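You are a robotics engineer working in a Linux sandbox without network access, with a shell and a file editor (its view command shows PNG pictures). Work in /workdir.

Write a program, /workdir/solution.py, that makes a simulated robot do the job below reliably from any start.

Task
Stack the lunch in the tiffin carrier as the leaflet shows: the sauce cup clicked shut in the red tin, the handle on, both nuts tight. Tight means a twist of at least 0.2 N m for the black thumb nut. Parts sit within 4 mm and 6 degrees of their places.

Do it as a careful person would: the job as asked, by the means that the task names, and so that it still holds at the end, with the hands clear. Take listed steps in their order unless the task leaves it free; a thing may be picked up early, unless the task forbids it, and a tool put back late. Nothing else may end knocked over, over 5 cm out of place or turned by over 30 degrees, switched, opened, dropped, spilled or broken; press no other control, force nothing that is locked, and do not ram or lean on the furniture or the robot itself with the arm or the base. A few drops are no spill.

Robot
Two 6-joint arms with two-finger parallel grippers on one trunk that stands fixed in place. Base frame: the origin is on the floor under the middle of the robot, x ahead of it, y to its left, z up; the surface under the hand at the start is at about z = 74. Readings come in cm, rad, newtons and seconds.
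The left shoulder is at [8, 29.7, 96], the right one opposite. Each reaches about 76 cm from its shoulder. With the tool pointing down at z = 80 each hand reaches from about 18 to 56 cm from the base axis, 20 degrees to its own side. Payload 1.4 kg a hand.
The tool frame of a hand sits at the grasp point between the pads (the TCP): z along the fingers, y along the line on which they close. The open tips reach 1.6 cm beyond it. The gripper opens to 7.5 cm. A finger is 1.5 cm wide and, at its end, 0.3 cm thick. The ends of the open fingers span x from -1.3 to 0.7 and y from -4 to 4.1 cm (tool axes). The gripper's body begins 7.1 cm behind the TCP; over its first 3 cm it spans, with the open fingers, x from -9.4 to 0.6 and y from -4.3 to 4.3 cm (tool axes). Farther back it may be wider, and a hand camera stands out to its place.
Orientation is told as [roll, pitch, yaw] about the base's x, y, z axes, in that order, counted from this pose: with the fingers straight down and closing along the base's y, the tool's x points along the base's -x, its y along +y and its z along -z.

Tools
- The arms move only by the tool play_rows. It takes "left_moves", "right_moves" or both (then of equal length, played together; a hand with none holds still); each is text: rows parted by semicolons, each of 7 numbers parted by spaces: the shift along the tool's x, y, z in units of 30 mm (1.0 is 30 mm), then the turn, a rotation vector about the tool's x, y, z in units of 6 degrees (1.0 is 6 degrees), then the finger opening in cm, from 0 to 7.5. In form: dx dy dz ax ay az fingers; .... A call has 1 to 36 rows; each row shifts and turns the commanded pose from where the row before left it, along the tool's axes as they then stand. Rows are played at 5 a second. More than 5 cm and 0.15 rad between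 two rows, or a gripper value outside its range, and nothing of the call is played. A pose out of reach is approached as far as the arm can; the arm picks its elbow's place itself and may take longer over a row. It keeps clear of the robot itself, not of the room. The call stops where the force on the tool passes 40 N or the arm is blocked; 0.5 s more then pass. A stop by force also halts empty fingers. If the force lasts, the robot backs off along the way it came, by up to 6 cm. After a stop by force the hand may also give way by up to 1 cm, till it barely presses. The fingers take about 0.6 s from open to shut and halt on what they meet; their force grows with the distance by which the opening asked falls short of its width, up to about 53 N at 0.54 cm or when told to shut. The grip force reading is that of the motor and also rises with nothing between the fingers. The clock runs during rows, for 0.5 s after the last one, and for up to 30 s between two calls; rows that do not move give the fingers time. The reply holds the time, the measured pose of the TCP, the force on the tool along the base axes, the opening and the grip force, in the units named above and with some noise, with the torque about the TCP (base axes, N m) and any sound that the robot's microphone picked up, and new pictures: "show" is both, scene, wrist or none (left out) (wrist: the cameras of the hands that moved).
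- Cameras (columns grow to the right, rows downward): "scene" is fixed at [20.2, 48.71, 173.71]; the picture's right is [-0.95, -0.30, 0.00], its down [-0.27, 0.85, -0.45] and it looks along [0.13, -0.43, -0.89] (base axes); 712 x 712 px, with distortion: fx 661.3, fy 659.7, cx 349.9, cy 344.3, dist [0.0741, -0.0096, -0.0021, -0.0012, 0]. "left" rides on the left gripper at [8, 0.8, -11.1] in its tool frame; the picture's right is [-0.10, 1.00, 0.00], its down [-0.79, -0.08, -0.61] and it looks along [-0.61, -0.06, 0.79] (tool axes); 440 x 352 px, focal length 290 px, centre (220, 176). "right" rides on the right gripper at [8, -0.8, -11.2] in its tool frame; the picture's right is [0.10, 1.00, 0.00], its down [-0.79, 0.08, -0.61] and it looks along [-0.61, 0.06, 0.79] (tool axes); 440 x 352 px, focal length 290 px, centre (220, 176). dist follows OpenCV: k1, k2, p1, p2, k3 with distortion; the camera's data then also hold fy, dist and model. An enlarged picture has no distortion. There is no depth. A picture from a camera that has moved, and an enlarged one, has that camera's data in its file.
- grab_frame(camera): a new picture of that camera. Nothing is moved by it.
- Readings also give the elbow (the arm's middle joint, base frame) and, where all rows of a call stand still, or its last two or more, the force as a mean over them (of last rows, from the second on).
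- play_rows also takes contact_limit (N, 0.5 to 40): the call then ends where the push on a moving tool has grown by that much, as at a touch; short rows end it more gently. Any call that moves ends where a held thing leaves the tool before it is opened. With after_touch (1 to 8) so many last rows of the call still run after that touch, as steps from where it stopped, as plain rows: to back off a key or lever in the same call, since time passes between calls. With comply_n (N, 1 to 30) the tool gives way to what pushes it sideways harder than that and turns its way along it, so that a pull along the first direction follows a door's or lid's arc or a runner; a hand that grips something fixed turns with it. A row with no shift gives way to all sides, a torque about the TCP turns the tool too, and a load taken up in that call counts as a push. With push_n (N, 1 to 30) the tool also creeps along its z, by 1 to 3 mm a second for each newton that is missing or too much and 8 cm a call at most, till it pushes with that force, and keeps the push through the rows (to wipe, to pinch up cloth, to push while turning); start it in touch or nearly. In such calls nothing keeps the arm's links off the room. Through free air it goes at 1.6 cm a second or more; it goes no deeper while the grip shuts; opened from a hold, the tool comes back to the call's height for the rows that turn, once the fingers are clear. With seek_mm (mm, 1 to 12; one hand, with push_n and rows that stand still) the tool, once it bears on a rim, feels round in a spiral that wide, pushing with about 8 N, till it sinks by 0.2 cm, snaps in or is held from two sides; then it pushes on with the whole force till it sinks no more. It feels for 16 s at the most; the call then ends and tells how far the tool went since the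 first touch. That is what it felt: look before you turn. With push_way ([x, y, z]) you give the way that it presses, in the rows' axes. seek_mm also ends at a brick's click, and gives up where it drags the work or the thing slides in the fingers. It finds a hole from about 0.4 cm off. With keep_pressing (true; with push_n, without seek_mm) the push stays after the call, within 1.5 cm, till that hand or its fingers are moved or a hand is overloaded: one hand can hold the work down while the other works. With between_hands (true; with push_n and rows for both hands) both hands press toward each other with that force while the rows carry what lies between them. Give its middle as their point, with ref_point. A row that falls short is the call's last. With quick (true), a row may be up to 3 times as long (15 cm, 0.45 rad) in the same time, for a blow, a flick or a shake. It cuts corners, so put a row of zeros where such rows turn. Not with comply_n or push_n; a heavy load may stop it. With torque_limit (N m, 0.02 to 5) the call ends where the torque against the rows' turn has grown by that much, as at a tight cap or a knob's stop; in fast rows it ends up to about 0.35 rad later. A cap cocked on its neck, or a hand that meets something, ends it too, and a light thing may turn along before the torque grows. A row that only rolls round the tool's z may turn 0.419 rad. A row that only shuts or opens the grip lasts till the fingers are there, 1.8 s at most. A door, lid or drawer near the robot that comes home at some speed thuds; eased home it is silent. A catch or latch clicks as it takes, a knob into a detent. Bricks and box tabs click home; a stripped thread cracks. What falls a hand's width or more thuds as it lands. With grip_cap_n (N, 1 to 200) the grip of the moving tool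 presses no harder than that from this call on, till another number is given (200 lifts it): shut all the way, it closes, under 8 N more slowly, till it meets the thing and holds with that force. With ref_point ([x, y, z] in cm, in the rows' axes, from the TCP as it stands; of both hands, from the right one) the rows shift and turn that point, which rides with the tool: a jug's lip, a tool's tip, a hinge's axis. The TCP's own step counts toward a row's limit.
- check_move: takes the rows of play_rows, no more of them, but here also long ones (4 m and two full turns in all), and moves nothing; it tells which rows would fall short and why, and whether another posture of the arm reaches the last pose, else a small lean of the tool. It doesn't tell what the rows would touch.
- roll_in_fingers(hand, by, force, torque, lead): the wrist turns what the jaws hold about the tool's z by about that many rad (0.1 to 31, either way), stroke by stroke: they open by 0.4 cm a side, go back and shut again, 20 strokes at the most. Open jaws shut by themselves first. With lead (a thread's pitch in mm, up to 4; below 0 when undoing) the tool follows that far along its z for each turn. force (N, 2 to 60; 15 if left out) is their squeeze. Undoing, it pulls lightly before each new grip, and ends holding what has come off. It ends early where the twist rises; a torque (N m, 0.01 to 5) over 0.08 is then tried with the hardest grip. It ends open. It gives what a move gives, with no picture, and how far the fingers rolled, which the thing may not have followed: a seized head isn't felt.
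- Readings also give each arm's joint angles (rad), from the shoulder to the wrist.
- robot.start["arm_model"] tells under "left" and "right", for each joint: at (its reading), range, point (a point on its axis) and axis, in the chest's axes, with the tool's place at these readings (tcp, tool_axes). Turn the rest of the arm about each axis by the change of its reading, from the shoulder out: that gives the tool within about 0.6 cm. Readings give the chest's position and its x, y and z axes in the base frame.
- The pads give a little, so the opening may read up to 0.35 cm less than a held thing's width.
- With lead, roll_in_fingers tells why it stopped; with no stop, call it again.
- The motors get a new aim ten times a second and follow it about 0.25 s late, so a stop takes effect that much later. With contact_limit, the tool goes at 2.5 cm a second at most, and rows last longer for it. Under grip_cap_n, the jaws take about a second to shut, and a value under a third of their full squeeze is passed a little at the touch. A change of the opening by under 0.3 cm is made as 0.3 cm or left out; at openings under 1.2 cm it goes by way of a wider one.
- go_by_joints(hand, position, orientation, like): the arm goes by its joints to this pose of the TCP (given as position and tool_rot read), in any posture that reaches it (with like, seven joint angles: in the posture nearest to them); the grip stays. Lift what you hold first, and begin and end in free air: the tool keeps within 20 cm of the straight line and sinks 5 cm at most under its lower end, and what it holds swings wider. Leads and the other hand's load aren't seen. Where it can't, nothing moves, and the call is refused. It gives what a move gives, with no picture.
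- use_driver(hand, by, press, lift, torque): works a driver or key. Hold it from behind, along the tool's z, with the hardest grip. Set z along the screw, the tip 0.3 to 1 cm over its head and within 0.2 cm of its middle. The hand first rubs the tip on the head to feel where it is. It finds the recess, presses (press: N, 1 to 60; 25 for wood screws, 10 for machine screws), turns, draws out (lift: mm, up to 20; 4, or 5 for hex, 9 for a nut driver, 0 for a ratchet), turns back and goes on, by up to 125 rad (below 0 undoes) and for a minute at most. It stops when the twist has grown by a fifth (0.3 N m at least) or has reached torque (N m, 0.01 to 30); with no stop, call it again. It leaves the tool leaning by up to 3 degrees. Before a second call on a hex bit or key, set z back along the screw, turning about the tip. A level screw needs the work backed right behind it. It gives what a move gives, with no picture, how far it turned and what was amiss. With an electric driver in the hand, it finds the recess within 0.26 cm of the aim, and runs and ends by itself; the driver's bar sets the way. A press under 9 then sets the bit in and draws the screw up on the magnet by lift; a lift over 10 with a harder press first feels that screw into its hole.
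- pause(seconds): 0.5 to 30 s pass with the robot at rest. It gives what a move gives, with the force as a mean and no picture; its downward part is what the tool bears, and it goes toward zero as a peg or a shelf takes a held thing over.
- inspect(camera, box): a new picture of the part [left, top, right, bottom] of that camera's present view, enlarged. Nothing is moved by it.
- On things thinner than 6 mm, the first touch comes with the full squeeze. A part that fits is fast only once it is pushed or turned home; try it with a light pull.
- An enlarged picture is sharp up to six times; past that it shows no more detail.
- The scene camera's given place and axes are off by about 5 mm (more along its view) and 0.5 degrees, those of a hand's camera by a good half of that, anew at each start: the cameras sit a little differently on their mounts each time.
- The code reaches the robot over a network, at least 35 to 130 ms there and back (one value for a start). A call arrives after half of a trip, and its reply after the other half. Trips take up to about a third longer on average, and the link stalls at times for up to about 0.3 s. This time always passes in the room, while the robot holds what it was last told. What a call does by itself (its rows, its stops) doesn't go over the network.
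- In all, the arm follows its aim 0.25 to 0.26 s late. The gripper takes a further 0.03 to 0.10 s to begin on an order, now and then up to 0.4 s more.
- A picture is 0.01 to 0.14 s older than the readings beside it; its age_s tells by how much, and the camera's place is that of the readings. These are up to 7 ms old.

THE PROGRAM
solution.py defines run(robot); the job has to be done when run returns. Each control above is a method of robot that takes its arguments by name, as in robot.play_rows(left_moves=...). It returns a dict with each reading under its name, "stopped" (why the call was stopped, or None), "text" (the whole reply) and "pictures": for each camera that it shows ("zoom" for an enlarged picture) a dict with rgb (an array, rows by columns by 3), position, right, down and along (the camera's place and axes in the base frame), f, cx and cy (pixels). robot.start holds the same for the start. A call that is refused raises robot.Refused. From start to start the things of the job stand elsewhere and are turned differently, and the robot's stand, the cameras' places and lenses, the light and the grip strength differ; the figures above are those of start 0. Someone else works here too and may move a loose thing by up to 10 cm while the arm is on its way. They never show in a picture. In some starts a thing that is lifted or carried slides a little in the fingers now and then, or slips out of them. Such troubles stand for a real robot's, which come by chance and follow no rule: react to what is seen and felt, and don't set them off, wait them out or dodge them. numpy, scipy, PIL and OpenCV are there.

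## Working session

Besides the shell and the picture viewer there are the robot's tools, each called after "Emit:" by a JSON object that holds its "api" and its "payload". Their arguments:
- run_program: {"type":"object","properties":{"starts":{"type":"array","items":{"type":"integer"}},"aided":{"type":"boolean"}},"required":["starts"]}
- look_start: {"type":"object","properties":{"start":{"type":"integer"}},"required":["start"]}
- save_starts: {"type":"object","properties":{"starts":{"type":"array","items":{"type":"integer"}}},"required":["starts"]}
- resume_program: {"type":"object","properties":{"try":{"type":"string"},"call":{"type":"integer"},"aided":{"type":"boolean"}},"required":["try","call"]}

Start 0 reads:
clock: 0.0
left_position: [30.3, 25.54, 100.48]
left_tool_rot: [0.0, -0.007, -0.009]
left_wrist_force: [-1.0, 0.3, -0.3]
left_torque: [-0.04, -0.01, 0.01]
left_grip_width: 7.51
left_finger_force: 0.1
left_joint angles: [0.155, 0.066, 0.0, 1.658, 1.41, 1.571, 0.147]
left_elbow: [9.7, 29.39, 122.3]
right_position: [28.8, -41.52, 96.22]
right_tool_rot: [-0.005, 0.012, -0.01]
right_wrist_force: [1.7, -0.1, 0.1]
right_torque: [-0.02, 0.0, -0.02]
right_grip_width: 7.51
right_finger_force: 0.0
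right_joint angles: [-0.396, 0.101, 0.0, 1.792, 1.258, 1.58, -0.386]
right_elbow: [10.32, -31.8, 122.29]
chest position: [0.01, -0.01, 96.0]
chest axes: [[1.0, 0.0, 0.0], [0.0, 1.0, 0.0], [0.0, 0.0, 1.0]]
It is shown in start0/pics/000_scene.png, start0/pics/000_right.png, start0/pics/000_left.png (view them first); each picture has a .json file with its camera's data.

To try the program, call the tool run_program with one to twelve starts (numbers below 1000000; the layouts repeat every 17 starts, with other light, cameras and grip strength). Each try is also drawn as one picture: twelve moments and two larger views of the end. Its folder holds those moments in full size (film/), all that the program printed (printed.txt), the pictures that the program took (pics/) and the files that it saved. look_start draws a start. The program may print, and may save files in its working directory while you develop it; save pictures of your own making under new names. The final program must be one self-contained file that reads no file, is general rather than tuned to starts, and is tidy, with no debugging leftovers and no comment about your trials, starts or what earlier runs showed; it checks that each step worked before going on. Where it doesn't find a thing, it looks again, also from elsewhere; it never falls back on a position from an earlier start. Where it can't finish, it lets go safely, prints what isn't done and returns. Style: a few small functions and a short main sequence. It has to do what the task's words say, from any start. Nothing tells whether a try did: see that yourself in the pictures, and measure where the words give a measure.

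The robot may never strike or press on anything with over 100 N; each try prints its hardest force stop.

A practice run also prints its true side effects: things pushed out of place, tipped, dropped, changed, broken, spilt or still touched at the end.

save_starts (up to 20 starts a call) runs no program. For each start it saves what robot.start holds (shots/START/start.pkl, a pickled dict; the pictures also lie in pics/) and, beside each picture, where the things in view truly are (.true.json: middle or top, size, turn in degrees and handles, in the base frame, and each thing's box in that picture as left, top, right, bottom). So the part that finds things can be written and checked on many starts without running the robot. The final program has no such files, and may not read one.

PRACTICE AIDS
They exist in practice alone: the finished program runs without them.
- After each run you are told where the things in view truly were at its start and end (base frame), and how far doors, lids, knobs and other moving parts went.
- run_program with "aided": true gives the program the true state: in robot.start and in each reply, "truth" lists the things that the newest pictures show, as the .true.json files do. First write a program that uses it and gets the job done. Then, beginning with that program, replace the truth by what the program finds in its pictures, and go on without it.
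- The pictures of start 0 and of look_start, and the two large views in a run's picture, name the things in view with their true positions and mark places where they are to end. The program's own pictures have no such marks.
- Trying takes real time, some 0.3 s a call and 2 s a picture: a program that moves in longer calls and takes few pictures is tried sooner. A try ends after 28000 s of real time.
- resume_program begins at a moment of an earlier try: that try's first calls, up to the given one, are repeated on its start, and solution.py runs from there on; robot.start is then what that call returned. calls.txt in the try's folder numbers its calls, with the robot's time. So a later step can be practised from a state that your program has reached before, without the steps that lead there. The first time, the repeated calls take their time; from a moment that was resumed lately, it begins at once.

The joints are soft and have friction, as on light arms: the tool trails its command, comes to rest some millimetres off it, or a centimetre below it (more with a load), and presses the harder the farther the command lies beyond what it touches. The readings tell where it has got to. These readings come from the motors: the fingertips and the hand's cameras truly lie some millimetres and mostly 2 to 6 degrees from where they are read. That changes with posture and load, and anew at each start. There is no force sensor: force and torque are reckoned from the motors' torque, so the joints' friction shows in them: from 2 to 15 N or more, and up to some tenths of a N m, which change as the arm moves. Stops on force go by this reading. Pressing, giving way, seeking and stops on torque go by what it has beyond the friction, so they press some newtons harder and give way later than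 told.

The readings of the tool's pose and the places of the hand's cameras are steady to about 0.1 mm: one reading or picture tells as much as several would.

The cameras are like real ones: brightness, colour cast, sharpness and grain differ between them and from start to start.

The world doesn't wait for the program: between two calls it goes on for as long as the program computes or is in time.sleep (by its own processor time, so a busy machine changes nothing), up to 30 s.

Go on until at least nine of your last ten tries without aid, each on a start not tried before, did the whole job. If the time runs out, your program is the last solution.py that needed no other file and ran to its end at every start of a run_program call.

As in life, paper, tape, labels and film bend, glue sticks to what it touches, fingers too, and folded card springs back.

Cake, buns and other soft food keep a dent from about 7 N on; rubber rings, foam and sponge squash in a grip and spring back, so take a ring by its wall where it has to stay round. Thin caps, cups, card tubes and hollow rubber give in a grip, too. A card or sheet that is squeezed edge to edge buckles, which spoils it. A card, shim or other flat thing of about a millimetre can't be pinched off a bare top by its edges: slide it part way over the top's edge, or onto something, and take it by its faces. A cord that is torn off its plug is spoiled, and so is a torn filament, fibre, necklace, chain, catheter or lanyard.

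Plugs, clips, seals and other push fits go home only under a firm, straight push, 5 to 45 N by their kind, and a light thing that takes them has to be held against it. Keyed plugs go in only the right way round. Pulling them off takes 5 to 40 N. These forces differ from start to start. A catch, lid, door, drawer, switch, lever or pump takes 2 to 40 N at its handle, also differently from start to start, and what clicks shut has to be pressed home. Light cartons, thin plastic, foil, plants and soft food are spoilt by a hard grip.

```bash
cd /workdir; ls -laR . | head -50; cat start0/pics/*.json
```

```text
.:
total 16
drwxr-xr-x  4 agent agent 4096 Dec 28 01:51 .
drwxr-xr-x 22 root  root  4096 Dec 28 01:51 ..
drwxr-xr-x  2 agent agent 4096 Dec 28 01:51 pics
drwxr-xr-x  3 agent agent 4096 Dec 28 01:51 start0

./pics:
total 8
drwxr-xr-x 2 agent agent 4096 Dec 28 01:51 .
drwxr-xr-x 4 agent agent 4096 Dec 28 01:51 ..

./start0:
total 12
drwxr-xr-x 3 agent agent 4096 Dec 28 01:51 .
drwxr-xr-x 4 agent agent 4096 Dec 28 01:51 ..
drwxr-xr-x 2 agent agent 4096 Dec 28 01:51 pics

./start0/pics:
total 1220
drwxr-xr-x 2 agent agent   4096 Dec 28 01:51 .
drwxr-xr-x 3 agent agent   4096 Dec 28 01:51 ..
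-rw-r--r-- 1 agent agent    195 Jan  1  1970 000_left.json
-rw-r--r-- 1 agent agent 230106 Jan  1  1970 000_left.png
-rw-r--r-- 1 agent agent    197 Jan  1  1970 000_right.json
-rw-r--r-- 1 agent agent 205991 Jan  1  1970 000_right.png
-rw-r--r-- 1 agent agent    275 Jan  1  1970 000_scene.json
-rw-r--r-- 1 agent agent 782428 Jan  1  1970 000_scene.png
{"position": [22.23, 26.45, 111.58], "right": [0.1055, 0.9944, 0.0016], "down": [0.7814, -0.0839, 0.6184], "along": [0.615, -0.064, -0.7859], "f": 290.1, "cx": 220.0, "cy": 176.0, "age_s": 0.122}{"position": [20.91, -42.17, 107.52], "right": [-0.0884, 0.9961, -0.0026], "down": [0.7951, 0.072, 0.6022], "along": [0.6001, 0.0512, -0.7983], "f": 290.1, "cx": 220.0, "cy": 176.0, "age_s": 0.111}{"position": [20.2, 48.71, 173.71], "right": [-0.9548, -0.2972, 0.0], "down": [-0.2658, 0.8538, -0.4476], "along": [0.133, -0.4274, -0.8942], "f": 661.3, "cx": 349.9, "cy": 344.3, "fy": 659.7, "dist": [0.0741, -0.0096, -0.0021, -0.0012, 0], "model": "radial", "age_s": 0.112}
```

View /workdir/start0/pics/000_scene.png

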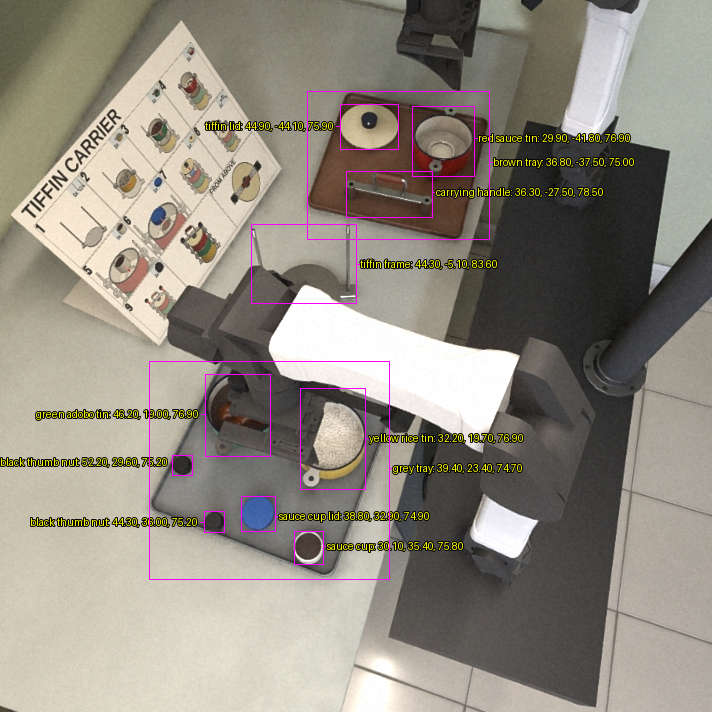

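View /workdir/start0/pics/000_right.png

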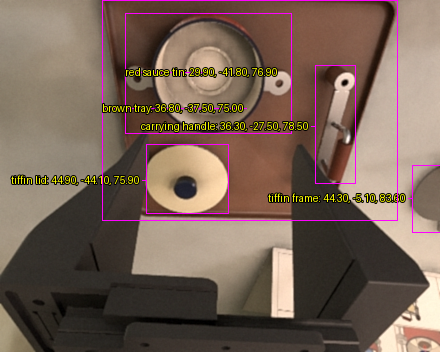

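View /workdir/start0/pics/000_left.png

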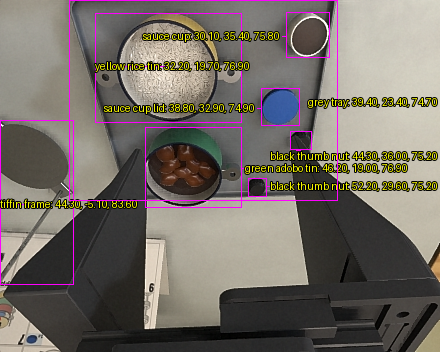

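Emit:
{"api": "save_starts", "payload": {"starts": [0,1,2,3,4,5,6,7,8,9,10,11,12,13,14,15,16]}}

```text
shots/0: start.pkl, pics/000_scene.true.json, pics/000_right.true.json, pics/000_left.true.json
shots/1: start.pkl, pics/000_scene.true.json, pics/000_right.true.json, pics/000_left.true.json
shots/2: start.pkl, pics/000_scene.true.json, pics/000_right.true.json, pics/000_left.true.json
shots/3: start.pkl, pics/000_scene.true.json, pics/000_right.true.json, pics/000_left.true.json
shots/4: start.pkl, pics/000_scene.true.json, pics/000_right.true.json, pics/000_left.true.json
shots/5: start.pkl, pics/000_scene.true.json, pics/000_right.true.json, pics/000_left.true.json
shots/6: start.pkl, pics/000_scene.true.json, pics/000_right.true.json, pics/000_left.true.json
shots/7: start.pkl, pics/000_scene.true.json, pics/000_right.true.json, pics/000_left.true.json
shots/8: start.pkl, pics/000_scene.true.json, pics/000_right.true.json, pics/000_left.true.json
shots/9: start.pkl, pics/000_scene.true.json, pics/000_right.true.json, pics/000_left.true.json
shots/10: start.pkl, pics/000_scene.true.json, pics/000_right.true.json, pics/000_left.true.json
shots/11: start.pkl, pics/000_scene.true.json, pics/000_right.true.json, pics/000_left.true.json
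shots/12: start.pkl, pics/000_scene.true.json, pics/000_right.true.json, pics/000_left.true.json
shots/13: start.pkl, pics/000_scene.true.json, pics/000_right.true.json, pics/000_left.true.json
shots/14: start.pkl, pics/000_scene.true.json, pics/000_right.true.json, pics/000_left.true.json
shots/15: start.pkl, pics/000_scene.true.json, pics/000_right.true.json, pics/000_left.true.json
shots/16: start.pkl, pics/000_scene.true.json, pics/000_right.true.json, pics/000_left.true.json
```

```bash
cd /workdir; ls -R shots | head -40; cat shots/0/pics/*scene*.true.json 2>/dev/null || find shots/0; nproc; free -g; python3 -c "import cv2, scipy, numpy; print(cv2.__version__, scipy.__version__, numpy.__version__)"; python3 --version; pip list 2>/dev/null
```

```text
shots:
0
1
10
11
12
13
14
15
16
2
3
4
5
6
7
8
9

shots/0:
pics
start.pkl

shots/0/pics:
000_left.json
000_left.png
000_left.true.json
000_right.json
000_right.png
000_right.true.json
000_scene.json
000_scene.png
000_scene.true.json

shots/1:
pics
start.pkl

shots/1/pics:
000_left.json
{"time_s": 0.0, "things": [{"name": "tiffin frame", "centre": [44.3, -5.1, 83.6], "size": [16.6, 11.6, 19.2], "yaw": -159.0, "tilt": 0, "foot_top_z": [74.0, 93.2], "box": [251, 224, 356, 303]}, {"name": "yellow rice tin", "centre": [32.2, 19.7, 76.9], "size": [16.3, 11.0, 5.0], "yaw": -93.0, "tilt": 0, "foot_top_z": [74.4, 79.4], "box": [300, 388, 365, 489]}, {"name": "green adobo tin", "centre": [46.2, 19.0, 76.9], "size": [16.3, 11.0, 5.0], "yaw": -93.0, "tilt": 0, "foot_top_z": [74.4, 79.4], "box": [205, 374, 270, 456]}, {"name": "red sauce tin", "centre": [29.9, -41.8, 76.9], "size": [16.3, 11.0, 5.0], "yaw": -88.0, "tilt": 0, "foot_top_z": [74.4, 79.4], "box": [412, 106, 474, 176]}, {"name": "sauce cup", "centre": [30.1, 35.4, 75.8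], "size": [4.1, 4.1, 2.8], "yaw": 30.0, "tilt": 0, "foot_top_z": [74.4, 77.2], "box": [294, 531, 323, 564]}, {"name": "tiffin lid", "centre": [44.9, -44.1, 75.9], "size": [11.3, 11.3, 3.0], "yaw": -34.0, "tilt": 0, "foot_top_z": [74.4, 77.4], "box": [340, 104, 398, 149]}, {"name": "carrying handle", "centre": [36.3, -27.5, 78.5], "size": [16.0, 2.0, 8.2], "yaw": 2.0, "tilt": 0, "foot_top_z": [74.4, 82.6], "box": [346, 171, 432, 217]}, {"name": "sauce cup lid", "centre": [38.8, 32.9, 74.9], "size": [4.8, 4.8, 1.1], "yaw": 87.0, "tilt": 0, "foot_top_z": [74.4, 75.5], "box": [241, 496, 275, 531]}, {"name": "black thumb nut", "centre": [44.3, 36.0, 75.2], "size": [2.6, 2.6, 1.7], "yaw": 97.0, "tilt": 0, "foot_top_z": [74.4, 76.1], "box": [204, 511, 224, 532]}, {"name": "black thumb nut", "centre": [52.2, 29.6, 75.2], "size": [2.6, 2.6, 1.7], "yaw": -87.0, "tilt": 0, "foot_top_z": [74.4, 76.1], "box": [172, 455, 192, 475]}, {"name": "brown tray", "centre": [36.8, -37.5, 75.0], "size": [29.0, 29.0, 2.0], "yaw": -88.0, "tilt": 0, "foot_top_z": [74.0, 76.0], "box": [307, 91, 489, 239]}, {"name": "grey tray", "centre": [39.4, 23.4, 74.7], "size": [29.0, 29.0, 1.4], "yaw": -93.0, "tilt": 0, "foot_top_z": [74.0, 75.4], "box": [149, 361, 389, 579]}]}2
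               total        used        free      shared  buff/cache   available
Mem:               3           0           3           0           0           3
Swap:              0           0           0
4.12.0 1.16.1 2.3.5
Python 3.13.15
```

```bash
cd /workdir; cat > /tmp/a.py <<'E'
import pickle, json, numpy as np, cv2
s=pickle.load(open('shots/0/start.pkl','rb'))
for k,v in s.items():
    if k=='pictures':
        for c,p in v.items(): print(c,{a:(b.shape if hasattr(b,'shape') and a=='rgb' else b) for a,b in p.items()})
    else: print(k,':',v)
for i in range(17):
    th={}
    for c in ['scene','left','right']:
        for t in json.load(open(f'shots/{i}/pics/000_{c}.true.json'))['things']:
            th[(t['name'],tuple(t['centre']))]=t
    print('---',i)
    s=pickle.load(open(f'shots/{i}/start.pkl','rb'))
    print(s['left_position'],s['right_position'],s['chest position'], s['pictures']['scene']['position'])
    for k,t in sorted(th.items()): print('  ',t['name'],t['centre'],t['size'],t['yaw'],t['foot_top_z'])
ims=[cv2.imread(f'shots/{i}/pics/000_scene.png') for i in range(17)]
for j in range(0,17,4):
    g=ims[j:j+4]
    while len(g)<4: g.append(np.zeros_like(ims[0]))
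    cv2.imwrite(f'/tmp/m{j}.png',np.vstack([np.hstack(g[:2]),np.hstack(g[2:])]))
E
python3 /tmp/a.py; pip list 2>/dev/null; which gcc g++ cc
```

```text
stopped : None
text : clock: 0.0
left_position: [30.3, 25.54, 100.48]
left_tool_rot: [0.0, -0.007, -0.009]
left_wrist_force: [-1.0, 0.3, -0.3]
left_torque: [-0.04, -0.01, 0.01]
left_grip_width: 7.51
left_finger_force: 0.1
left_joint angles: [0.155, 0.066, 0.0, 1.658, 1.41, 1.571, 0.147]
left_elbow: [9.7, 29.39, 122.3]
right_position: [28.8, -41.52, 96.22]
right_tool_rot: [-0.005, 0.012, -0.01]
right_wrist_force: [1.7, -0.1, 0.1]
right_torque: [-0.02, 0.0, -0.02]
right_grip_width: 7.51
right_finger_force: 0.0
right_joint angles: [-0.396, 0.101, 0.0, 1.792, 1.258, 1.58, -0.386]
right_elbow: [10.32, -31.8, 122.29]
chest position: [0.01, -0.01, 96.0]
chest axes: [[1.0, 0.0, 0.0], [0.0, 1.0, 0.0], [0.0, 0.0, 1.0]]
clock : 0.0
left_position : [30.3, 25.54, 100.48]
left_tool_rot : [0.0, -0.007, -0.009]
left_wrist_force : [-1.0, 0.3, -0.3]
left_torque : [-0.04, -0.01, 0.01]
left_grip_width : 7.51
left_finger_force : 0.1
left_joint angles : [0.155, 0.066, 0.0, 1.658, 1.41, 1.571, 0.147]
left_elbow : [9.7, 29.39, 122.3]
right_position : [28.8, -41.52, 96.22]
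right_tool_rot : [-0.005, 0.012, -0.01]
right_wrist_force : [1.7, -0.1, 0.1]
right_torque : [-0.02, 0.0, -0.02]
right_grip_width : 7.51
right_finger_force : 0.0
right_joint angles : [-0.396, 0.101, 0.0, 1.792, 1.258, 1.58, -0.386]
right_elbow : [10.32, -31.8, 122.29]
chest position : [0.01, -0.01, 96.0]
chest axes : [[1.0, 0.0, 0.0], [0.0, 1.0, 0.0], [0.0, 0.0, 1.0]]
scene {'position': array([ 20.2 ,  48.71, 173.71]), 'right': array([-0.9548, -0.2972,  0.    ]), 'down': array([-0.2658,  0.8538, -0.4476]), 'along': array([ 0.133 , -0.4274, -0.8942]), 'f': 661.3, 'cx': 349.9, 'cy': 344.3, 'fy': 659.7, 'dist': array([ 0.0741, -0.0096, -0.0021, -0.0012,  0.    ]), 'model': 'radial', 'age_s': 0.112, 'rgb': (712, 712, 3)}
right {'position': array([ 20.91, -42.17, 107.52]), 'right': array([-0.0884,  0.9961, -0.0026]), 'down': array([0.7951, 0.072 , 0.6022]), 'along': array([ 0.6001,  0.0512, -0.7983]), 'f': 290.1, 'cx': 220.0, 'cy': 176.0, 'age_s': 0.111, 'rgb': (352, 440, 3)}
left {'position': array([ 22.23,  26.45, 111.58]), 'right': array([0.1055, 0.9944, 0.0016]), 'down': array([ 0.7814, -0.0839,  0.6184]), 'along': array([ 0.615 , -0.064 , -0.7859]), 'f': 290.1, 'cx': 220.0, 'cy': 176.0, 'age_s': 0.122, 'rgb': (352, 440, 3)}
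arm_model : {'left': {'at': [0.15603, 0.06615, 0.0, 1.65806, 1.40988, 1.57149, 0.14713], 'range': [[-2.58309, 3.01942], [-1.53589, 2.05949], [0.0, 0.0], [0.03491, 3.05433], [-1.53589, 1.53589], [0.03491, 3.10669], [-2.05949, 2.05949]], 'point': [[6.0, 30.0, -4.09], [7.98, 29.69, 0.0], [7.98, 29.69, 0.0], [9.7, 29.42, 26.34], [34.52, 25.51, 28.53], [38.48, 24.89, 21.16], [34.6, 25.5, 17.6]], 'axis': [[0.0, 0.0, -1.0], [0.1554, 0.9879, 0.0], [0.0, 0.0, 0.0], [0.1554, 0.9879, 0.0], [0.1554, 0.9879, 0.0], [0.9878, -0.1554, 0.0074], [-0.0074, 0.0005, 1.0]], 'slides': [False, False, False, False, False, False, False], 'tcp': [30.3, 25.54, 4.47], 'tool_axes': [[-0.9999, 0.0088, -0.0074], [0.0088, 1.0, -0.0004], [0.0074, -0.0005, -1.0]]}, 'right': {'at': [-0.39689, 0.10088, 0.0, 1.79228, 1.25838, 1.58022, -0.38659], 'range': [[-2.58309, 3.01942], [-1.53589, 2.05949], [0.0, 0.0], [0.03491, 3.05433], [-1.53589, 1.53589], [0.03491, 3.10669], [-2.05949, 2.05949]], 'point': [[6.0, -30.0, -4.09], [7.85, -30.77, 0.0], [7.85, -30.77, 0.0], [10.3, -31.8, 26.27], [33.48, -41.51, 24.2], [37.06, -43.01, 16.76], [33.37, -41.51, 13.27]], 'axis': [[0.0, 0.0, 1.0], [0.3865, 0.9223, 0.0], [0.0, 0.0, 0.0], [0.3865, 0.9223, 0.0], [0.3865, 0.9223, 0.0], [-0.9223, 0.3865, 0.0098], [-0.0127, -0.0049, -0.9999]], 'slides': [False, False, False, False, False, False, False], 'tcp': [28.8, -41.52, 0.22], 'tool_axes': [[-0.9999, 0.0102, 0.0126], [0.0102, 0.9999, -0.005], [-0.0127, -0.0049, -0.9999]]}}
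--- 0
[30.3, 25.54, 100.48] [28.8, -41.52, 96.22] [0.01, -0.01, 96.0] [ 20.2   48.71 173.71]
   black thumb nut [44.3, 36.0, 75.2] [2.6, 2.6, 1.7] 97.0 [74.4, 76.1]
   black thumb nut [52.2, 29.6, 75.2] [2.6, 2.6, 1.7] -87.0 [74.4, 76.1]
   brown tray [36.8, -37.5, 75.0] [29.0, 29.0, 2.0] -88.0 [74.0, 76.0]
   carrying handle [36.3, -27.5, 78.5] [16.0, 2.0, 8.2] 2.0 [74.4, 82.6]
   green adobo tin [46.2, 19.0, 76.9] [16.3, 11.0, 5.0] -93.0 [74.4, 79.4]
   grey tray [39.4, 23.4, 74.7] [29.0, 29.0, 1.4] -93.0 [74.0, 75.4]
   red sauce tin [29.9, -41.8, 76.9] [16.3, 11.0, 5.0] -88.0 [74.4, 79.4]
   sauce cup [30.1, 35.4, 75.8] [4.1, 4.1, 2.8] 30.0 [74.4, 77.2]
   sauce cup lid [38.8, 32.9, 74.9] [4.8, 4.8, 1.1] 87.0 [74.4, 75.5]
   tiffin frame [44.3, -5.1, 83.6] [16.6, 11.6, 19.2] -159.0 [74.0, 93.2]
   tiffin lid [44.9, -44.1, 75.9] [11.3, 11.3, 3.0] -34.0 [74.4, 77.4]
   yellow rice tin [32.2, 19.7, 76.9] [16.3, 11.0, 5.0] -93.0 [74.4, 79.4]
--- 1
[20.25, 51.81, 96.36] [29.86, -39.15, 96.33] [-0.03, -0.0, 95.98] [ 14.94  65.86 167.74]
   black thumb nut [48.5, 39.5, 75.2] [2.6, 2.6, 1.7] 91.0 [74.4, 76.1]
   black thumb nut [53.4, 38.2, 75.2] [2.6, 2.6, 1.7] 157.0 [74.4, 76.1]
   brown tray [44.0, -29.4, 75.0] [29.0, 29.0, 2.0] -93.0 [74.0, 76.0]
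   carrying handle [44.5, -19.4, 78.5] [16.0, 2.0, 8.2] -3.0 [74.4, 82.6]
   green adobo tin [50.9, 26.0, 76.9] [16.3, 11.0, 5.0] -89.0 [74.4, 79.4]
   grey tray [43.9, 29.9, 74.7] [29.0, 29.0, 1.4] -89.0 [74.0, 75.4]
   red sauce tin [36.8, -33.0, 76.9] [16.3, 11.0, 5.0] -93.0 [74.4, 79.4]
   sauce cup [36.5, 41.9, 75.8] [4.1, 4.1, 2.8] 104.0 [74.4, 77.2]
   sauce cup lid [42.7, 39.4, 74.9] [4.8, 4.8, 1.1] 91.0 [74.4, 75.5]
   tiffin frame [47.2, 0.1, 83.6] [16.6, 11.6, 19.2] 179.0 [74.0, 93.2]
   tiffin lid [51.2, -38.3, 75.9] [11.3, 11.3, 3.0] -32.0 [74.4, 77.4]
   yellow rice tin [36.9, 25.8, 76.9] [16.3, 11.0, 5.0] -89.0 [74.4, 79.4]
--- 2
[26.73, 44.89, 99.12] [25.21, -47.19, 96.4] [-0.0, -0.01, 96.0] [  7.31  42.63 175.14]
   black thumb nut [49.0, 24.0, 75.2] [2.6, 2.6, 1.7] 97.0 [74.4, 76.1]
   black thumb nut [55.3, 25.3, 75.2] [2.6, 2.6, 1.7] 124.0 [74.4, 76.1]
   brown tray [44.5, -47.3, 75.0] [29.0, 29.0, 2.0] -77.0 [74.0, 76.0]
   carrying handle [42.2, -37.6, 78.5] [16.0, 2.0, 8.2] 13.0 [74.4, 82.6]
   green adobo tin [52.9, 10.9, 76.9] [16.3, 11.0, 5.0] -83.0 [74.4, 79.4]
   grey tray [45.4, 14.0, 74.7] [29.0, 29.0, 1.4] -83.0 [74.0, 75.4]
   red sauce tin [38.0, -51.9, 76.9] [16.3, 11.0, 5.0] -87.0 [74.4, 79.4]
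   sauce cup [35.3, 22.3, 75.8] [4.1, 4.1, 2.8] 97.0 [74.4, 77.2]
   sauce cup lid [43.3, 23.3, 74.9] [4.8, 4.8, 1.1] 97.0 [74.4, 75.5]
   tiffin frame [47.7, -17.1, 83.6] [16.6, 11.6, 19.2] 77.0 [74.0, 93.2]
   tiffin lid [52.4, -50.6, 75.9] [11.3, 11.3, 3.0] 103.0 [74.4, 77.4]
   yellow rice tin [39.0, 9.2, 76.9] [16.3, 11.0, 5.0] -83.0 [74.4, 79.4]
--- 3
[27.12, 4.25, 96.53] [23.08, -49.22, 99.74] [-0.01, 0.0, 96.01] [ -7.6   54.27 191.32]
   black thumb nut [41.7, 19.3, 75.2] [2.6, 2.6, 1.7] 92.0 [74.4, 76.1]
   black thumb nut [46.2, 18.1, 75.2] [2.6, 2.6, 1.7] -47.0 [74.4, 76.1]
   brown tray [39.5, -54.5, 75.0] [29.0, 29.0, 2.0] -103.0 [74.0, 76.0]
   carrying handle [41.7, -44.7, 78.5] [16.0, 2.0, 8.2] -13.0 [74.4, 82.6]
   green adobo tin [44.4, 5.8, 76.9] [16.3, 11.0, 5.0] -88.0 [74.4, 79.4]
   grey tray [37.2, 9.6, 74.7] [29.0, 29.0, 1.4] -88.0 [74.0, 75.4]
   red sauce tin [31.8, -56.9, 76.9] [16.3, 11.0, 5.0] -103.0 [74.4, 79.4]
   sauce cup [27.9, 18.8, 75.8] [4.1, 4.1, 2.8] 92.0 [74.4, 77.2]
   sauce cup lid [35.9, 19.0, 74.9] [4.8, 4.8, 1.1] 92.0 [74.4, 75.5]
   tiffin frame [37.0, -18.9, 83.6] [16.6, 11.6, 19.2] 68.0 [74.0, 93.2]
   tiffin lid [46.2, -57.6, 75.9] [11.3, 11.3, 3.0] -171.0 [74.4, 77.4]
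   yellow rice tin [30.4, 5.3, 76.9] [16.3, 11.0, 5.0] -88.0 [74.4, 79.4]
--- 4
[31.18, 11.97, 99.07] [34.37, -19.52, 96.51] [-0.01, 0.01, 96.0] [-12.99  53.22 191.04]
   black thumb nut [42.1, 24.5, 75.2] [2.6, 2.6, 1.7] 90.0 [74.4, 76.1]
   black thumb nut [47.6, 24.5, 75.2] [2.6, 2.6, 1.7] 90.0 [74.4, 76.1]
   brown tray [41.7, -48.7, 75.0] [29.0, 29.0, 2.0] -94.0 [74.0, 76.0]
   carrying handle [42.3, -38.7, 78.5] [16.0, 2.0, 8.2] -4.0 [74.4, 82.6]
   green adobo tin [44.3, 11.0, 76.9] [16.3, 11.0, 5.0] -90.0 [74.4, 79.4]
   grey tray [37.3, 15.0, 74.7] [29.0, 29.0, 1.4] -90.0 [74.0, 75.4]
   leaflet [72.3, -23.8, 87.3] [42.0, 19.3, 26.5] -81.0 [74.0, 100.5]
   red sauce tin [34.4, -52.2, 76.9] [16.3, 11.0, 5.0] -94.0 [74.4, 79.4]
   sauce cup [28.3, 24.5, 75.8] [4.1, 4.1, 2.8] 90.0 [74.4, 77.2]
   sauce cup lid [36.3, 24.5, 74.9] [4.8, 4.8, 1.1] 90.0 [74.4, 75.5]
   tiffin frame [34.9, -14.7, 83.6] [16.6, 11.6, 19.2] -49.0 [74.0, 93.2]
   tiffin lid [48.4, -54.1, 75.9] [11.3, 11.3, 3.0] 86.0 [74.4, 77.4]
   yellow rice tin [30.3, 11.0, 76.9] [16.3, 11.0, 5.0] -90.0 [74.4, 79.4]
--- 5
[28.66, 42.19, 96.57] [36.38, -22.9, 96.55] [0.01, 0.01, 96.0] [-12.33 -12.48 216.77]
   black thumb nut [50.9, 16.2, 75.2] [2.6, 2.6, 1.7] 89.0 [74.4, 76.1]
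   black thumb nut [56.4, 16.1, 75.2] [2.6, 2.6, 1.7] 89.0 [74.4, 76.1]
   brown tray [48.2, -51.0, 75.0] [29.0, 29.0, 2.0] -84.0 [74.0, 76.0]
   carrying handle [47.1, -41.1, 78.5] [16.0, 2.0, 8.2] 6.0 [74.4, 82.6]
   green adobo tin [52.9, 2.7, 76.9] [16.3, 11.0, 5.0] -91.0 [74.4, 79.4]
   grey tray [46.0, 6.7, 74.7] [29.0, 29.0, 1.4] -91.0 [74.0, 75.4]
   red sauce tin [41.6, -55.8, 76.9] [16.3, 11.0, 5.0] -84.0 [74.4, 79.4]
   sauce cup [37.1, 16.3, 75.8] [4.1, 4.1, 2.8] 89.0 [74.4, 77.2]
   sauce cup lid [45.1, 16.2, 74.9] [4.8, 4.8, 1.1] 89.0 [74.4, 75.5]
   tiffin frame [44.8, -23.1, 83.6] [16.6, 11.6, 19.2] -85.0 [74.0, 93.2]
   tiffin lid [55.2, -52.8, 75.9] [11.3, 11.3, 3.0] 173.0 [74.4, 77.4]
   yellow rice tin [38.9, 2.8, 76.9] [16.3, 11.0, 5.0] -91.0 [74.4, 79.4]
--- 6
[33.33, 26.73, 100.05] [29.11, -40.81, 96.31] [-0.0, -0.02, 96.0] [ 19.47  53.49 170.26]
   black thumb nut [51.8, 37.1, 75.2] [2.6, 2.6, 1.7] 90.0 [74.4, 76.1]
   black thumb nut [57.3, 37.1, 75.2] [2.6, 2.6, 1.7] 90.0 [74.4, 76.1]
   brown tray [49.0, -34.1, 75.0] [29.0, 29.0, 2.0] -94.0 [74.0, 76.0]
   carrying handle [49.7, -24.1, 78.5] [16.0, 2.0, 8.2] -4.0 [74.4, 82.6]
   green adobo tin [54.0, 23.6, 76.9] [16.3, 11.0, 5.0] -90.0 [74.4, 79.4]
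   grey tray [47.0, 27.5, 74.7] [29.0, 29.0, 1.4] -90.0 [74.0, 75.4]
   red sauce tin [41.8, -37.6, 76.9] [16.3, 11.0, 5.0] -94.0 [74.4, 79.4]
   sauce cup [38.0, 37.0, 75.8] [4.1, 4.1, 2.8] 90.0 [74.4, 77.2]
   sauce cup lid [46.0, 37.0, 74.9] [4.8, 4.8, 1.1] 90.0 [74.4, 75.5]
   tiffin frame [48.9, -1.0, 83.6] [16.6, 11.6, 19.2] 66.0 [74.0, 93.2]
   tiffin lid [55.7, -39.5, 75.9] [11.3, 11.3, 3.0] 86.0 [74.4, 77.4]
   yellow rice tin [40.0, 23.5, 76.9] [16.3, 11.0, 5.0] -90.0 [74.4, 79.4]
--- 7
[33.9, 28.95, 96.51] [29.92, -39.17, 98.47] [0.01, 0.01, 96.02] [ -0.87 -15.95 176.25]
   black thumb nut [40.9, 36.3, 75.2] [2.6, 2.6, 1.7] 89.0 [74.4, 76.1]
   black thumb nut [47.8, 38.1, 75.2] [2.6, 2.6, 1.7] 83.0 [74.4, 76.1]
   brown tray [38.6, -31.0, 75.0] [29.0, 29.0, 2.0] -93.0 [74.0, 76.0]
   carrying handle [39.1, -21.0, 78.5] [16.0, 2.0, 8.2] -3.0 [74.4, 82.6]
   green adobo tin [42.9, 22.8, 76.9] [16.3, 11.0, 5.0] -91.0 [74.4, 79.4]
   grey tray [35.9, 26.9, 74.7] [29.0, 29.0, 1.4] -91.0 [74.0, 75.4]
   red sauce tin [31.4, -34.6, 76.9] [16.3, 11.0, 5.0] -93.0 [74.4, 79.4]
   sauce cup [27.1, 36.5, 75.8] [4.1, 4.1, 2.8] 89.0 [74.4, 77.2]
   sauce cup lid [35.1, 36.4, 74.9] [4.8, 4.8, 1.1] 89.0 [74.4, 75.5]
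   tiffin frame [39.4, -0.4, 83.6] [16.6, 11.6, 19.2] -93.0 [74.0, 93.2]
   tiffin lid [45.7, -33.7, 75.9] [11.3, 11.3, 3.0] -107.0 [74.4, 77.4]
   yellow rice tin [28.9, 23.0, 76.9] [16.3, 11.0, 5.0] -91.0 [74.4, 79.4]
--- 8
[30.88, 12.76, 96.51] [26.95, -44.81, 96.42] [-0.02, 0.01, 96.01] [-44.47  55.5  221.63]
   black thumb nut [49.3, 31.6, 75.2] [2.6, 2.6, 1.7] -29.0 [74.4, 76.1]
   black thumb nut [56.3, 29.0, 75.2] [2.6, 2.6, 1.7] -167.0 [74.4, 76.1]
   brown tray [43.2, -42.7, 75.0] [29.0, 29.0, 2.0] -97.0 [74.0, 76.0]
   carrying handle [44.4, -32.8, 78.5] [16.0, 2.0, 8.2] -7.0 [74.4, 82.6]
   green adobo tin [51.4, 16.5, 76.9] [16.3, 11.0, 5.0] -91.0 [74.4, 79.4]
   grey tray [44.4, 20.5, 74.7] [29.0, 29.0, 1.4] -91.0 [74.0, 75.4]
   red sauce tin [35.7, -45.8, 76.9] [16.3, 11.0, 5.0] -97.0 [74.4, 79.4]
   sauce cup [35.5, 30.1, 75.8] [4.1, 4.1, 2.8] 89.0 [74.4, 77.2]
   sauce cup lid [43.5, 32.0, 74.9] [4.8, 4.8, 1.1] -4.0 [74.4, 75.5]
   tiffin frame [48.4, -13.8, 83.6] [16.6, 11.6, 19.2] 120.0 [74.0, 93.2]
   tiffin lid [50.1, -43.4, 75.9] [11.3, 11.3, 3.0] -180.0 [74.4, 77.4]
   yellow rice tin [37.4, 16.6, 76.9] [16.3, 11.0, 5.0] -91.0 [74.4, 79.4]
--- 9
[32.04, 23.18, 99.87] [32.1, -9.28, 96.52] [-0.01, -0.02, 96.0] [-40.22 167.35 200.09]
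   black thumb nut [51.8, 34.2, 75.2] [2.6, 2.6, 1.7] 40.0 [74.4, 76.1]
   black thumb nut [57.0, 33.3, 75.2] [2.6, 2.6, 1.7] 50.0 [74.4, 76.1]
   brown tray [50.6, -39.0, 75.0] [29.0, 29.0, 2.0] -84.0 [74.0, 76.0]
   carrying handle [49.5, -29.1, 78.5] [16.0, 2.0, 8.2] 6.0 [74.4, 82.6]
   green adobo tin [53.4, 18.3, 76.9] [16.3, 11.0, 5.0] -91.0 [74.4, 79.4]
   grey tray [46.4, 22.4, 74.7] [29.0, 29.0, 1.4] -91.0 [74.0, 75.4]
   red sauce tin [44.0, -43.8, 76.9] [16.3, 11.0, 5.0] -84.0 [74.4, 79.4]
   sauce cup [38.3, 33.1, 75.8] [4.1, 4.1, 2.8] -81.0 [74.4, 77.2]
   sauce cup lid [45.6, 31.9, 74.9] [4.8, 4.8, 1.1] 89.0 [74.4, 75.5]
   tiffin frame [53.0, -6.7, 83.6] [16.6, 11.6, 19.2] 6.0 [74.0, 93.2]
   tiffin lid [58.9, -46.1, 75.9] [11.3, 11.3, 3.0] 172.0 [74.4, 77.4]
   yellow rice tin [39.4, 18.5, 76.9] [16.3, 11.0, 5.0] -91.0 [74.4, 79.4]
--- 10
[33.31, 21.28, 96.5] [32.35, -8.38, 96.54] [0.0, -0.0, 96.01] [-24.46 -64.1  194.83]
   black thumb nut [51.7, 31.4, 75.2] [2.6, 2.6, 1.7] 169.0 [74.4, 76.1]
   black thumb nut [56.5, 33.2, 75.2] [2.6, 2.6, 1.7] -70.0 [74.4, 76.1]
   brown tray [42.0, -35.6, 75.0] [29.0, 29.0, 2.0] -90.0 [74.0, 76.0]
   carrying handle [42.0, -25.6, 78.5] [16.0, 2.0, 8.2] 0.0 [74.4, 82.6]
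   green adobo tin [49.3, 20.1, 76.9] [16.3, 11.0, 5.0] -95.0 [74.4, 79.4]
   grey tray [42.7, 24.8, 74.7] [29.0, 29.0, 1.4] -95.0 [74.0, 75.4]
   red sauce tin [35.3, -42.6, 76.9] [16.3, 11.0, 5.0] -88.0 [74.4, 79.4]
   sauce cup [32.4, 35.0, 75.8] [4.1, 4.1, 2.8] 108.0 [74.4, 77.2]
   sauce cup lid [45.9, 33.5, 74.9] [4.8, 4.8, 1.1] 139.0 [74.4, 75.5]
   tiffin frame [50.2, -2.5, 83.6] [16.6, 11.6, 19.2] -41.0 [74.0, 93.2]
   tiffin lid [49.0, -40.6, 75.9] [11.3, 11.3, 3.0] 90.0 [74.4, 77.4]
   yellow rice tin [35.4, 21.5, 76.9] [16.3, 11.0, 5.0] -95.0 [74.4, 79.4]
--- 11
[26.33, 45.42, 102.13] [25.74, -46.73, 101.54] [0.01, -0.02, 95.99] [ 17.09  23.61 187.14]
   black thumb nut [57.3, 26.8, 75.2] [2.6, 2.6, 1.7] 174.0 [74.4, 76.1]
   black thumb nut [60.0, 22.5, 75.2] [2.6, 2.6, 1.7] 122.0 [74.4, 76.1]
   brown tray [49.1, -48.0, 75.0] [29.0, 29.0, 2.0] -104.0 [74.0, 76.0]
   carrying handle [51.4, -38.3, 78.5] [16.0, 2.0, 8.2] -13.0 [74.4, 82.6]
   green adobo tin [57.0, 10.0, 76.9] [16.3, 11.0, 5.0] -90.0 [74.4, 79.4]
   red sauce tin [39.1, -52.9, 76.9] [16.3, 11.0, 5.0] 157.0 [74.4, 79.4]
   sauce cup [41.1, 23.6, 75.8] [4.1, 4.1, 2.8] 90.0 [74.4, 77.2]
   sauce cup lid [49.1, 23.6, 74.9] [4.8, 4.8, 1.1] 90.0 [74.4, 75.5]
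   tiffin frame [45.3, -14.9, 83.6] [16.6, 11.6, 19.2] -60.0 [74.0, 93.2]
   tiffin lid [54.7, -54.5, 75.9] [11.3, 11.3, 3.0] 77.0 [74.4, 77.4]
   yellow rice tin [43.0, 10.1, 76.9] [16.3, 11.0, 5.0] -90.0 [74.4, 79.4]
--- 12
[31.57, 23.93, 99.02] [29.33, -40.6, 96.28] [0.01, -0.01, 96.0] [ 26.37  58.73 166.08]
   black thumb nut [47.5, 38.3, 75.2] [2.6, 2.6, 1.7] 93.0 [74.4, 76.1]
   black thumb nut [55.1, 40.8, 75.2] [2.6, 2.6, 1.7] -151.0 [74.4, 76.1]
   brown tray [46.6, -35.1, 75.0] [29.0, 29.0, 2.0] -86.0 [74.0, 76.0]
   carrying handle [46.0, -25.1, 78.5] [16.0, 2.0, 8.2] 4.0 [74.4, 82.6]
   green adobo tin [50.3, 24.9, 76.9] [16.3, 11.0, 5.0] -87.0 [74.4, 79.4]
   grey tray [43.1, 28.6, 74.7] [29.0, 29.0, 1.4] -87.0 [74.0, 75.4]
   red sauce tin [39.9, -39.5, 76.9] [16.3, 11.0, 5.0] -86.0 [74.4, 79.4]
   sauce cup [33.7, 37.7, 75.8] [4.1, 4.1, 2.8] 93.0 [74.4, 77.2]
   sauce cup lid [41.7, 38.1, 74.9] [4.8, 4.8, 1.1] 93.0 [74.4, 75.5]
   tiffin frame [46.3, -2.8, 83.6] [16.6, 11.6, 19.2] 39.0 [74.0, 93.2]
   tiffin lid [53.9, -39.6, 75.9] [11.3, 11.3, 3.0] 94.0 [74.4, 77.4]
   yellow rice tin [36.3, 24.3, 76.9] [16.3, 11.0, 5.0] -87.0 [74.4, 79.4]
--- 13
[30.33, 14.46, 101.63] [29.87, -15.0, 101.89] [0.0, 0.02, 95.99] [-10.1  106.11 124.71]
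   black thumb nut [46.7, 24.5, 75.2] [2.6, 2.6, 1.7] 92.0 [74.4, 76.1]
   black thumb nut [52.2, 24.8, 75.2] [2.6, 2.6, 1.7] 92.0 [74.4, 76.1]
   brown tray [43.4, -45.4, 75.0] [29.0, 29.0, 2.0] -91.0 [74.0, 76.0]
   carrying handle [43.6, -35.4, 78.5] [16.0, 2.0, 8.2] -1.0 [74.4, 82.6]
   green adobo tin [49.4, 11.1, 76.9] [16.3, 11.0, 5.0] -88.0 [74.4, 79.4]
   grey tray [42.3, 14.8, 74.7] [29.0, 29.0, 1.4] -88.0 [74.0, 75.4]
   red sauce tin [36.3, -49.2, 76.9] [16.3, 11.0, 5.0] -91.0 [74.4, 79.4]
   sauce cup [33.1, 26.4, 75.8] [4.1, 4.1, 2.8] 156.0 [74.4, 77.2]
   sauce cup lid [40.9, 24.3, 74.9] [4.8, 4.8, 1.1] 92.0 [74.4, 75.5]
   tiffin frame [44.3, -15.5, 83.6] [16.6, 11.6, 19.2] 114.0 [74.0, 93.2]
   tiffin lid [50.3, -50.5, 75.9] [11.3, 11.3, 3.0] 89.0 [74.4, 77.4]
   yellow rice tin [35.4, 10.5, 76.9] [16.3, 11.0, 5.0] -88.0 [74.4, 79.4]
--- 14
[23.97, 48.5, 102.47] [27.55, -43.36, 100.3] [0.01, -0.01, 96.01] [ 37.77 -62.66 169.63]
   black thumb nut [53.0, 32.1, 75.2] [2.6, 2.6, 1.7] 87.0 [74.4, 76.1]
   black thumb nut [58.5, 31.8, 75.2] [2.6, 2.6, 1.7] 87.0 [74.4, 76.1]
   brown tray [48.6, -38.1, 75.0] [29.0, 29.0, 2.0] -101.0 [74.0, 76.0]
   carrying handle [50.4, -28.2, 78.5] [16.0, 2.0, 8.2] -11.0 [74.4, 82.6]
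   green adobo tin [54.4, 18.5, 76.9] [16.3, 11.0, 5.0] -93.0 [74.4, 79.4]
   grey tray [47.7, 22.9, 74.7] [29.0, 29.0, 1.4] -93.0 [74.0, 75.4]
   red sauce tin [40.9, -40.7, 76.9] [16.3, 11.0, 5.0] -101.0 [74.4, 79.4]
   sauce cup [39.3, 33.0, 75.8] [4.1, 4.1, 2.8] 87.0 [74.4, 77.2]
   sauce cup lid [47.3, 32.5, 74.9] [4.8, 4.8, 1.1] 87.0 [74.4, 75.5]
   tiffin frame [55.3, -8.7, 83.6] [16.6, 11.6, 19.2] -42.0 [74.0, 93.2]
   tiffin lid [55.2, -42.8, 75.9] [11.3, 11.3, 3.0] 15.0 [74.4, 77.4]
   yellow rice tin [40.5, 19.4, 76.9] [16.3, 11.0, 5.0] -93.0 [74.4, 79.4]
--- 15
[32.57, 22.71, 99.69] [32.42, -8.83, 96.51] [-0.0, 0.01, 95.99] [-29.05 138.51 153.8 ]
   black thumb nut [38.9, 33.1, 75.2] [2.6, 2.6, 1.7] 93.0 [74.4, 76.1]
   black thumb nut [47.0, 34.5, 75.2] [2.6, 2.6, 1.7] -69.0 [74.4, 76.1]
   brown tray [32.3, -38.2, 75.0] [29.0, 29.0, 2.0] -90.0 [74.0, 76.0]
   carrying handle [32.4, -28.2, 78.5] [16.0, 2.0, 8.2] 0.0 [74.4, 82.6]
   green adobo tin [41.7, 19.8, 76.9] [16.3, 11.0, 5.0] -87.0 [74.4, 79.4]
   grey tray [34.6, 23.4, 74.7] [29.0, 29.0, 1.4] -87.0 [74.0, 75.4]
   leaflet [67.2, 2.3, 87.3] [42.0, 19.3, 26.5] -85.0 [74.0, 100.5]
   red sauce tin [25.3, -42.2, 76.9] [16.3, 11.0, 5.0] -90.0 [74.4, 79.4]
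   sauce cup [25.8, 33.2, 75.8] [4.1, 4.1, 2.8] 102.0 [74.4, 77.2]
   sauce cup lid [33.1, 32.9, 74.9] [4.8, 4.8, 1.1] 93.0 [74.4, 75.5]
   tiffin frame [29.2, -8.0, 83.6] [16.6, 11.6, 19.2] 115.0 [74.0, 93.2]
   tiffin lid [40.6, -37.8, 75.9] [11.3, 11.3, 3.0] -110.0 [74.4, 77.4]
   yellow rice tin [28.5, 19.8, 76.9] [16.3, 11.0, 5.0] -94.0 [74.4, 79.4]
--- 16
[21.26, 50.83, 96.4] [29.48, -40.46, 98.38] [-0.0, -0.0, 96.01] [  4.48 -56.79 162.74]
   black thumb nut [47.4, 38.5, 75.2] [2.6, 2.6, 1.7] 99.0 [74.4, 76.1]
   black thumb nut [51.9, 37.6, 75.2] [2.6, 2.6, 1.7] 80.0 [74.4, 76.1]
   brown tray [46.2, -32.3, 75.0] [29.0, 29.0, 2.0] -96.0 [74.0, 76.0]
   carrying handle [47.2, -22.3, 78.5] [16.0, 2.0, 8.2] -6.0 [74.4, 82.6]
   green adobo tin [51.8, 25.5, 76.9] [16.3, 11.0, 5.0] -81.0 [74.4, 79.4]
   grey tray [44.2, 28.3, 74.7] [29.0, 29.0, 1.4] -81.0 [74.0, 75.4]
   red sauce tin [38.8, -35.6, 76.9] [16.3, 11.0, 5.0] -96.0 [74.4, 79.4]
   sauce cup [35.1, 35.4, 75.8] [4.1, 4.1, 2.8] 117.0 [74.4, 77.2]
   sauce cup lid [41.7, 37.6, 74.9] [4.8, 4.8, 1.1] 99.0 [74.4, 75.5]
   tiffin frame [48.1, -1.5, 83.6] [16.6, 11.6, 19.2] -103.0 [74.0, 93.2]
   tiffin lid [52.6, -38.0, 75.9] [11.3, 11.3, 3.0] 84.0 [74.4, 77.4]
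   yellow rice tin [37.9, 23.3, 76.9] [16.3, 11.0, 5.0] -81.0 [74.4, 79.4]which: no gcc in (/usr/local/sbin:/usr/local/bin:/usr/sbin:/usr/bin:/sbin:/bin)
which: no g++ in (/usr/local/sbin:/usr/local/bin:/usr/sbin:/usr/bin:/sbin:/bin)
which: no cc in (/usr/local/sbin:/usr/local/bin:/usr/sbin:/usr/bin:/sbin:/bin)
```

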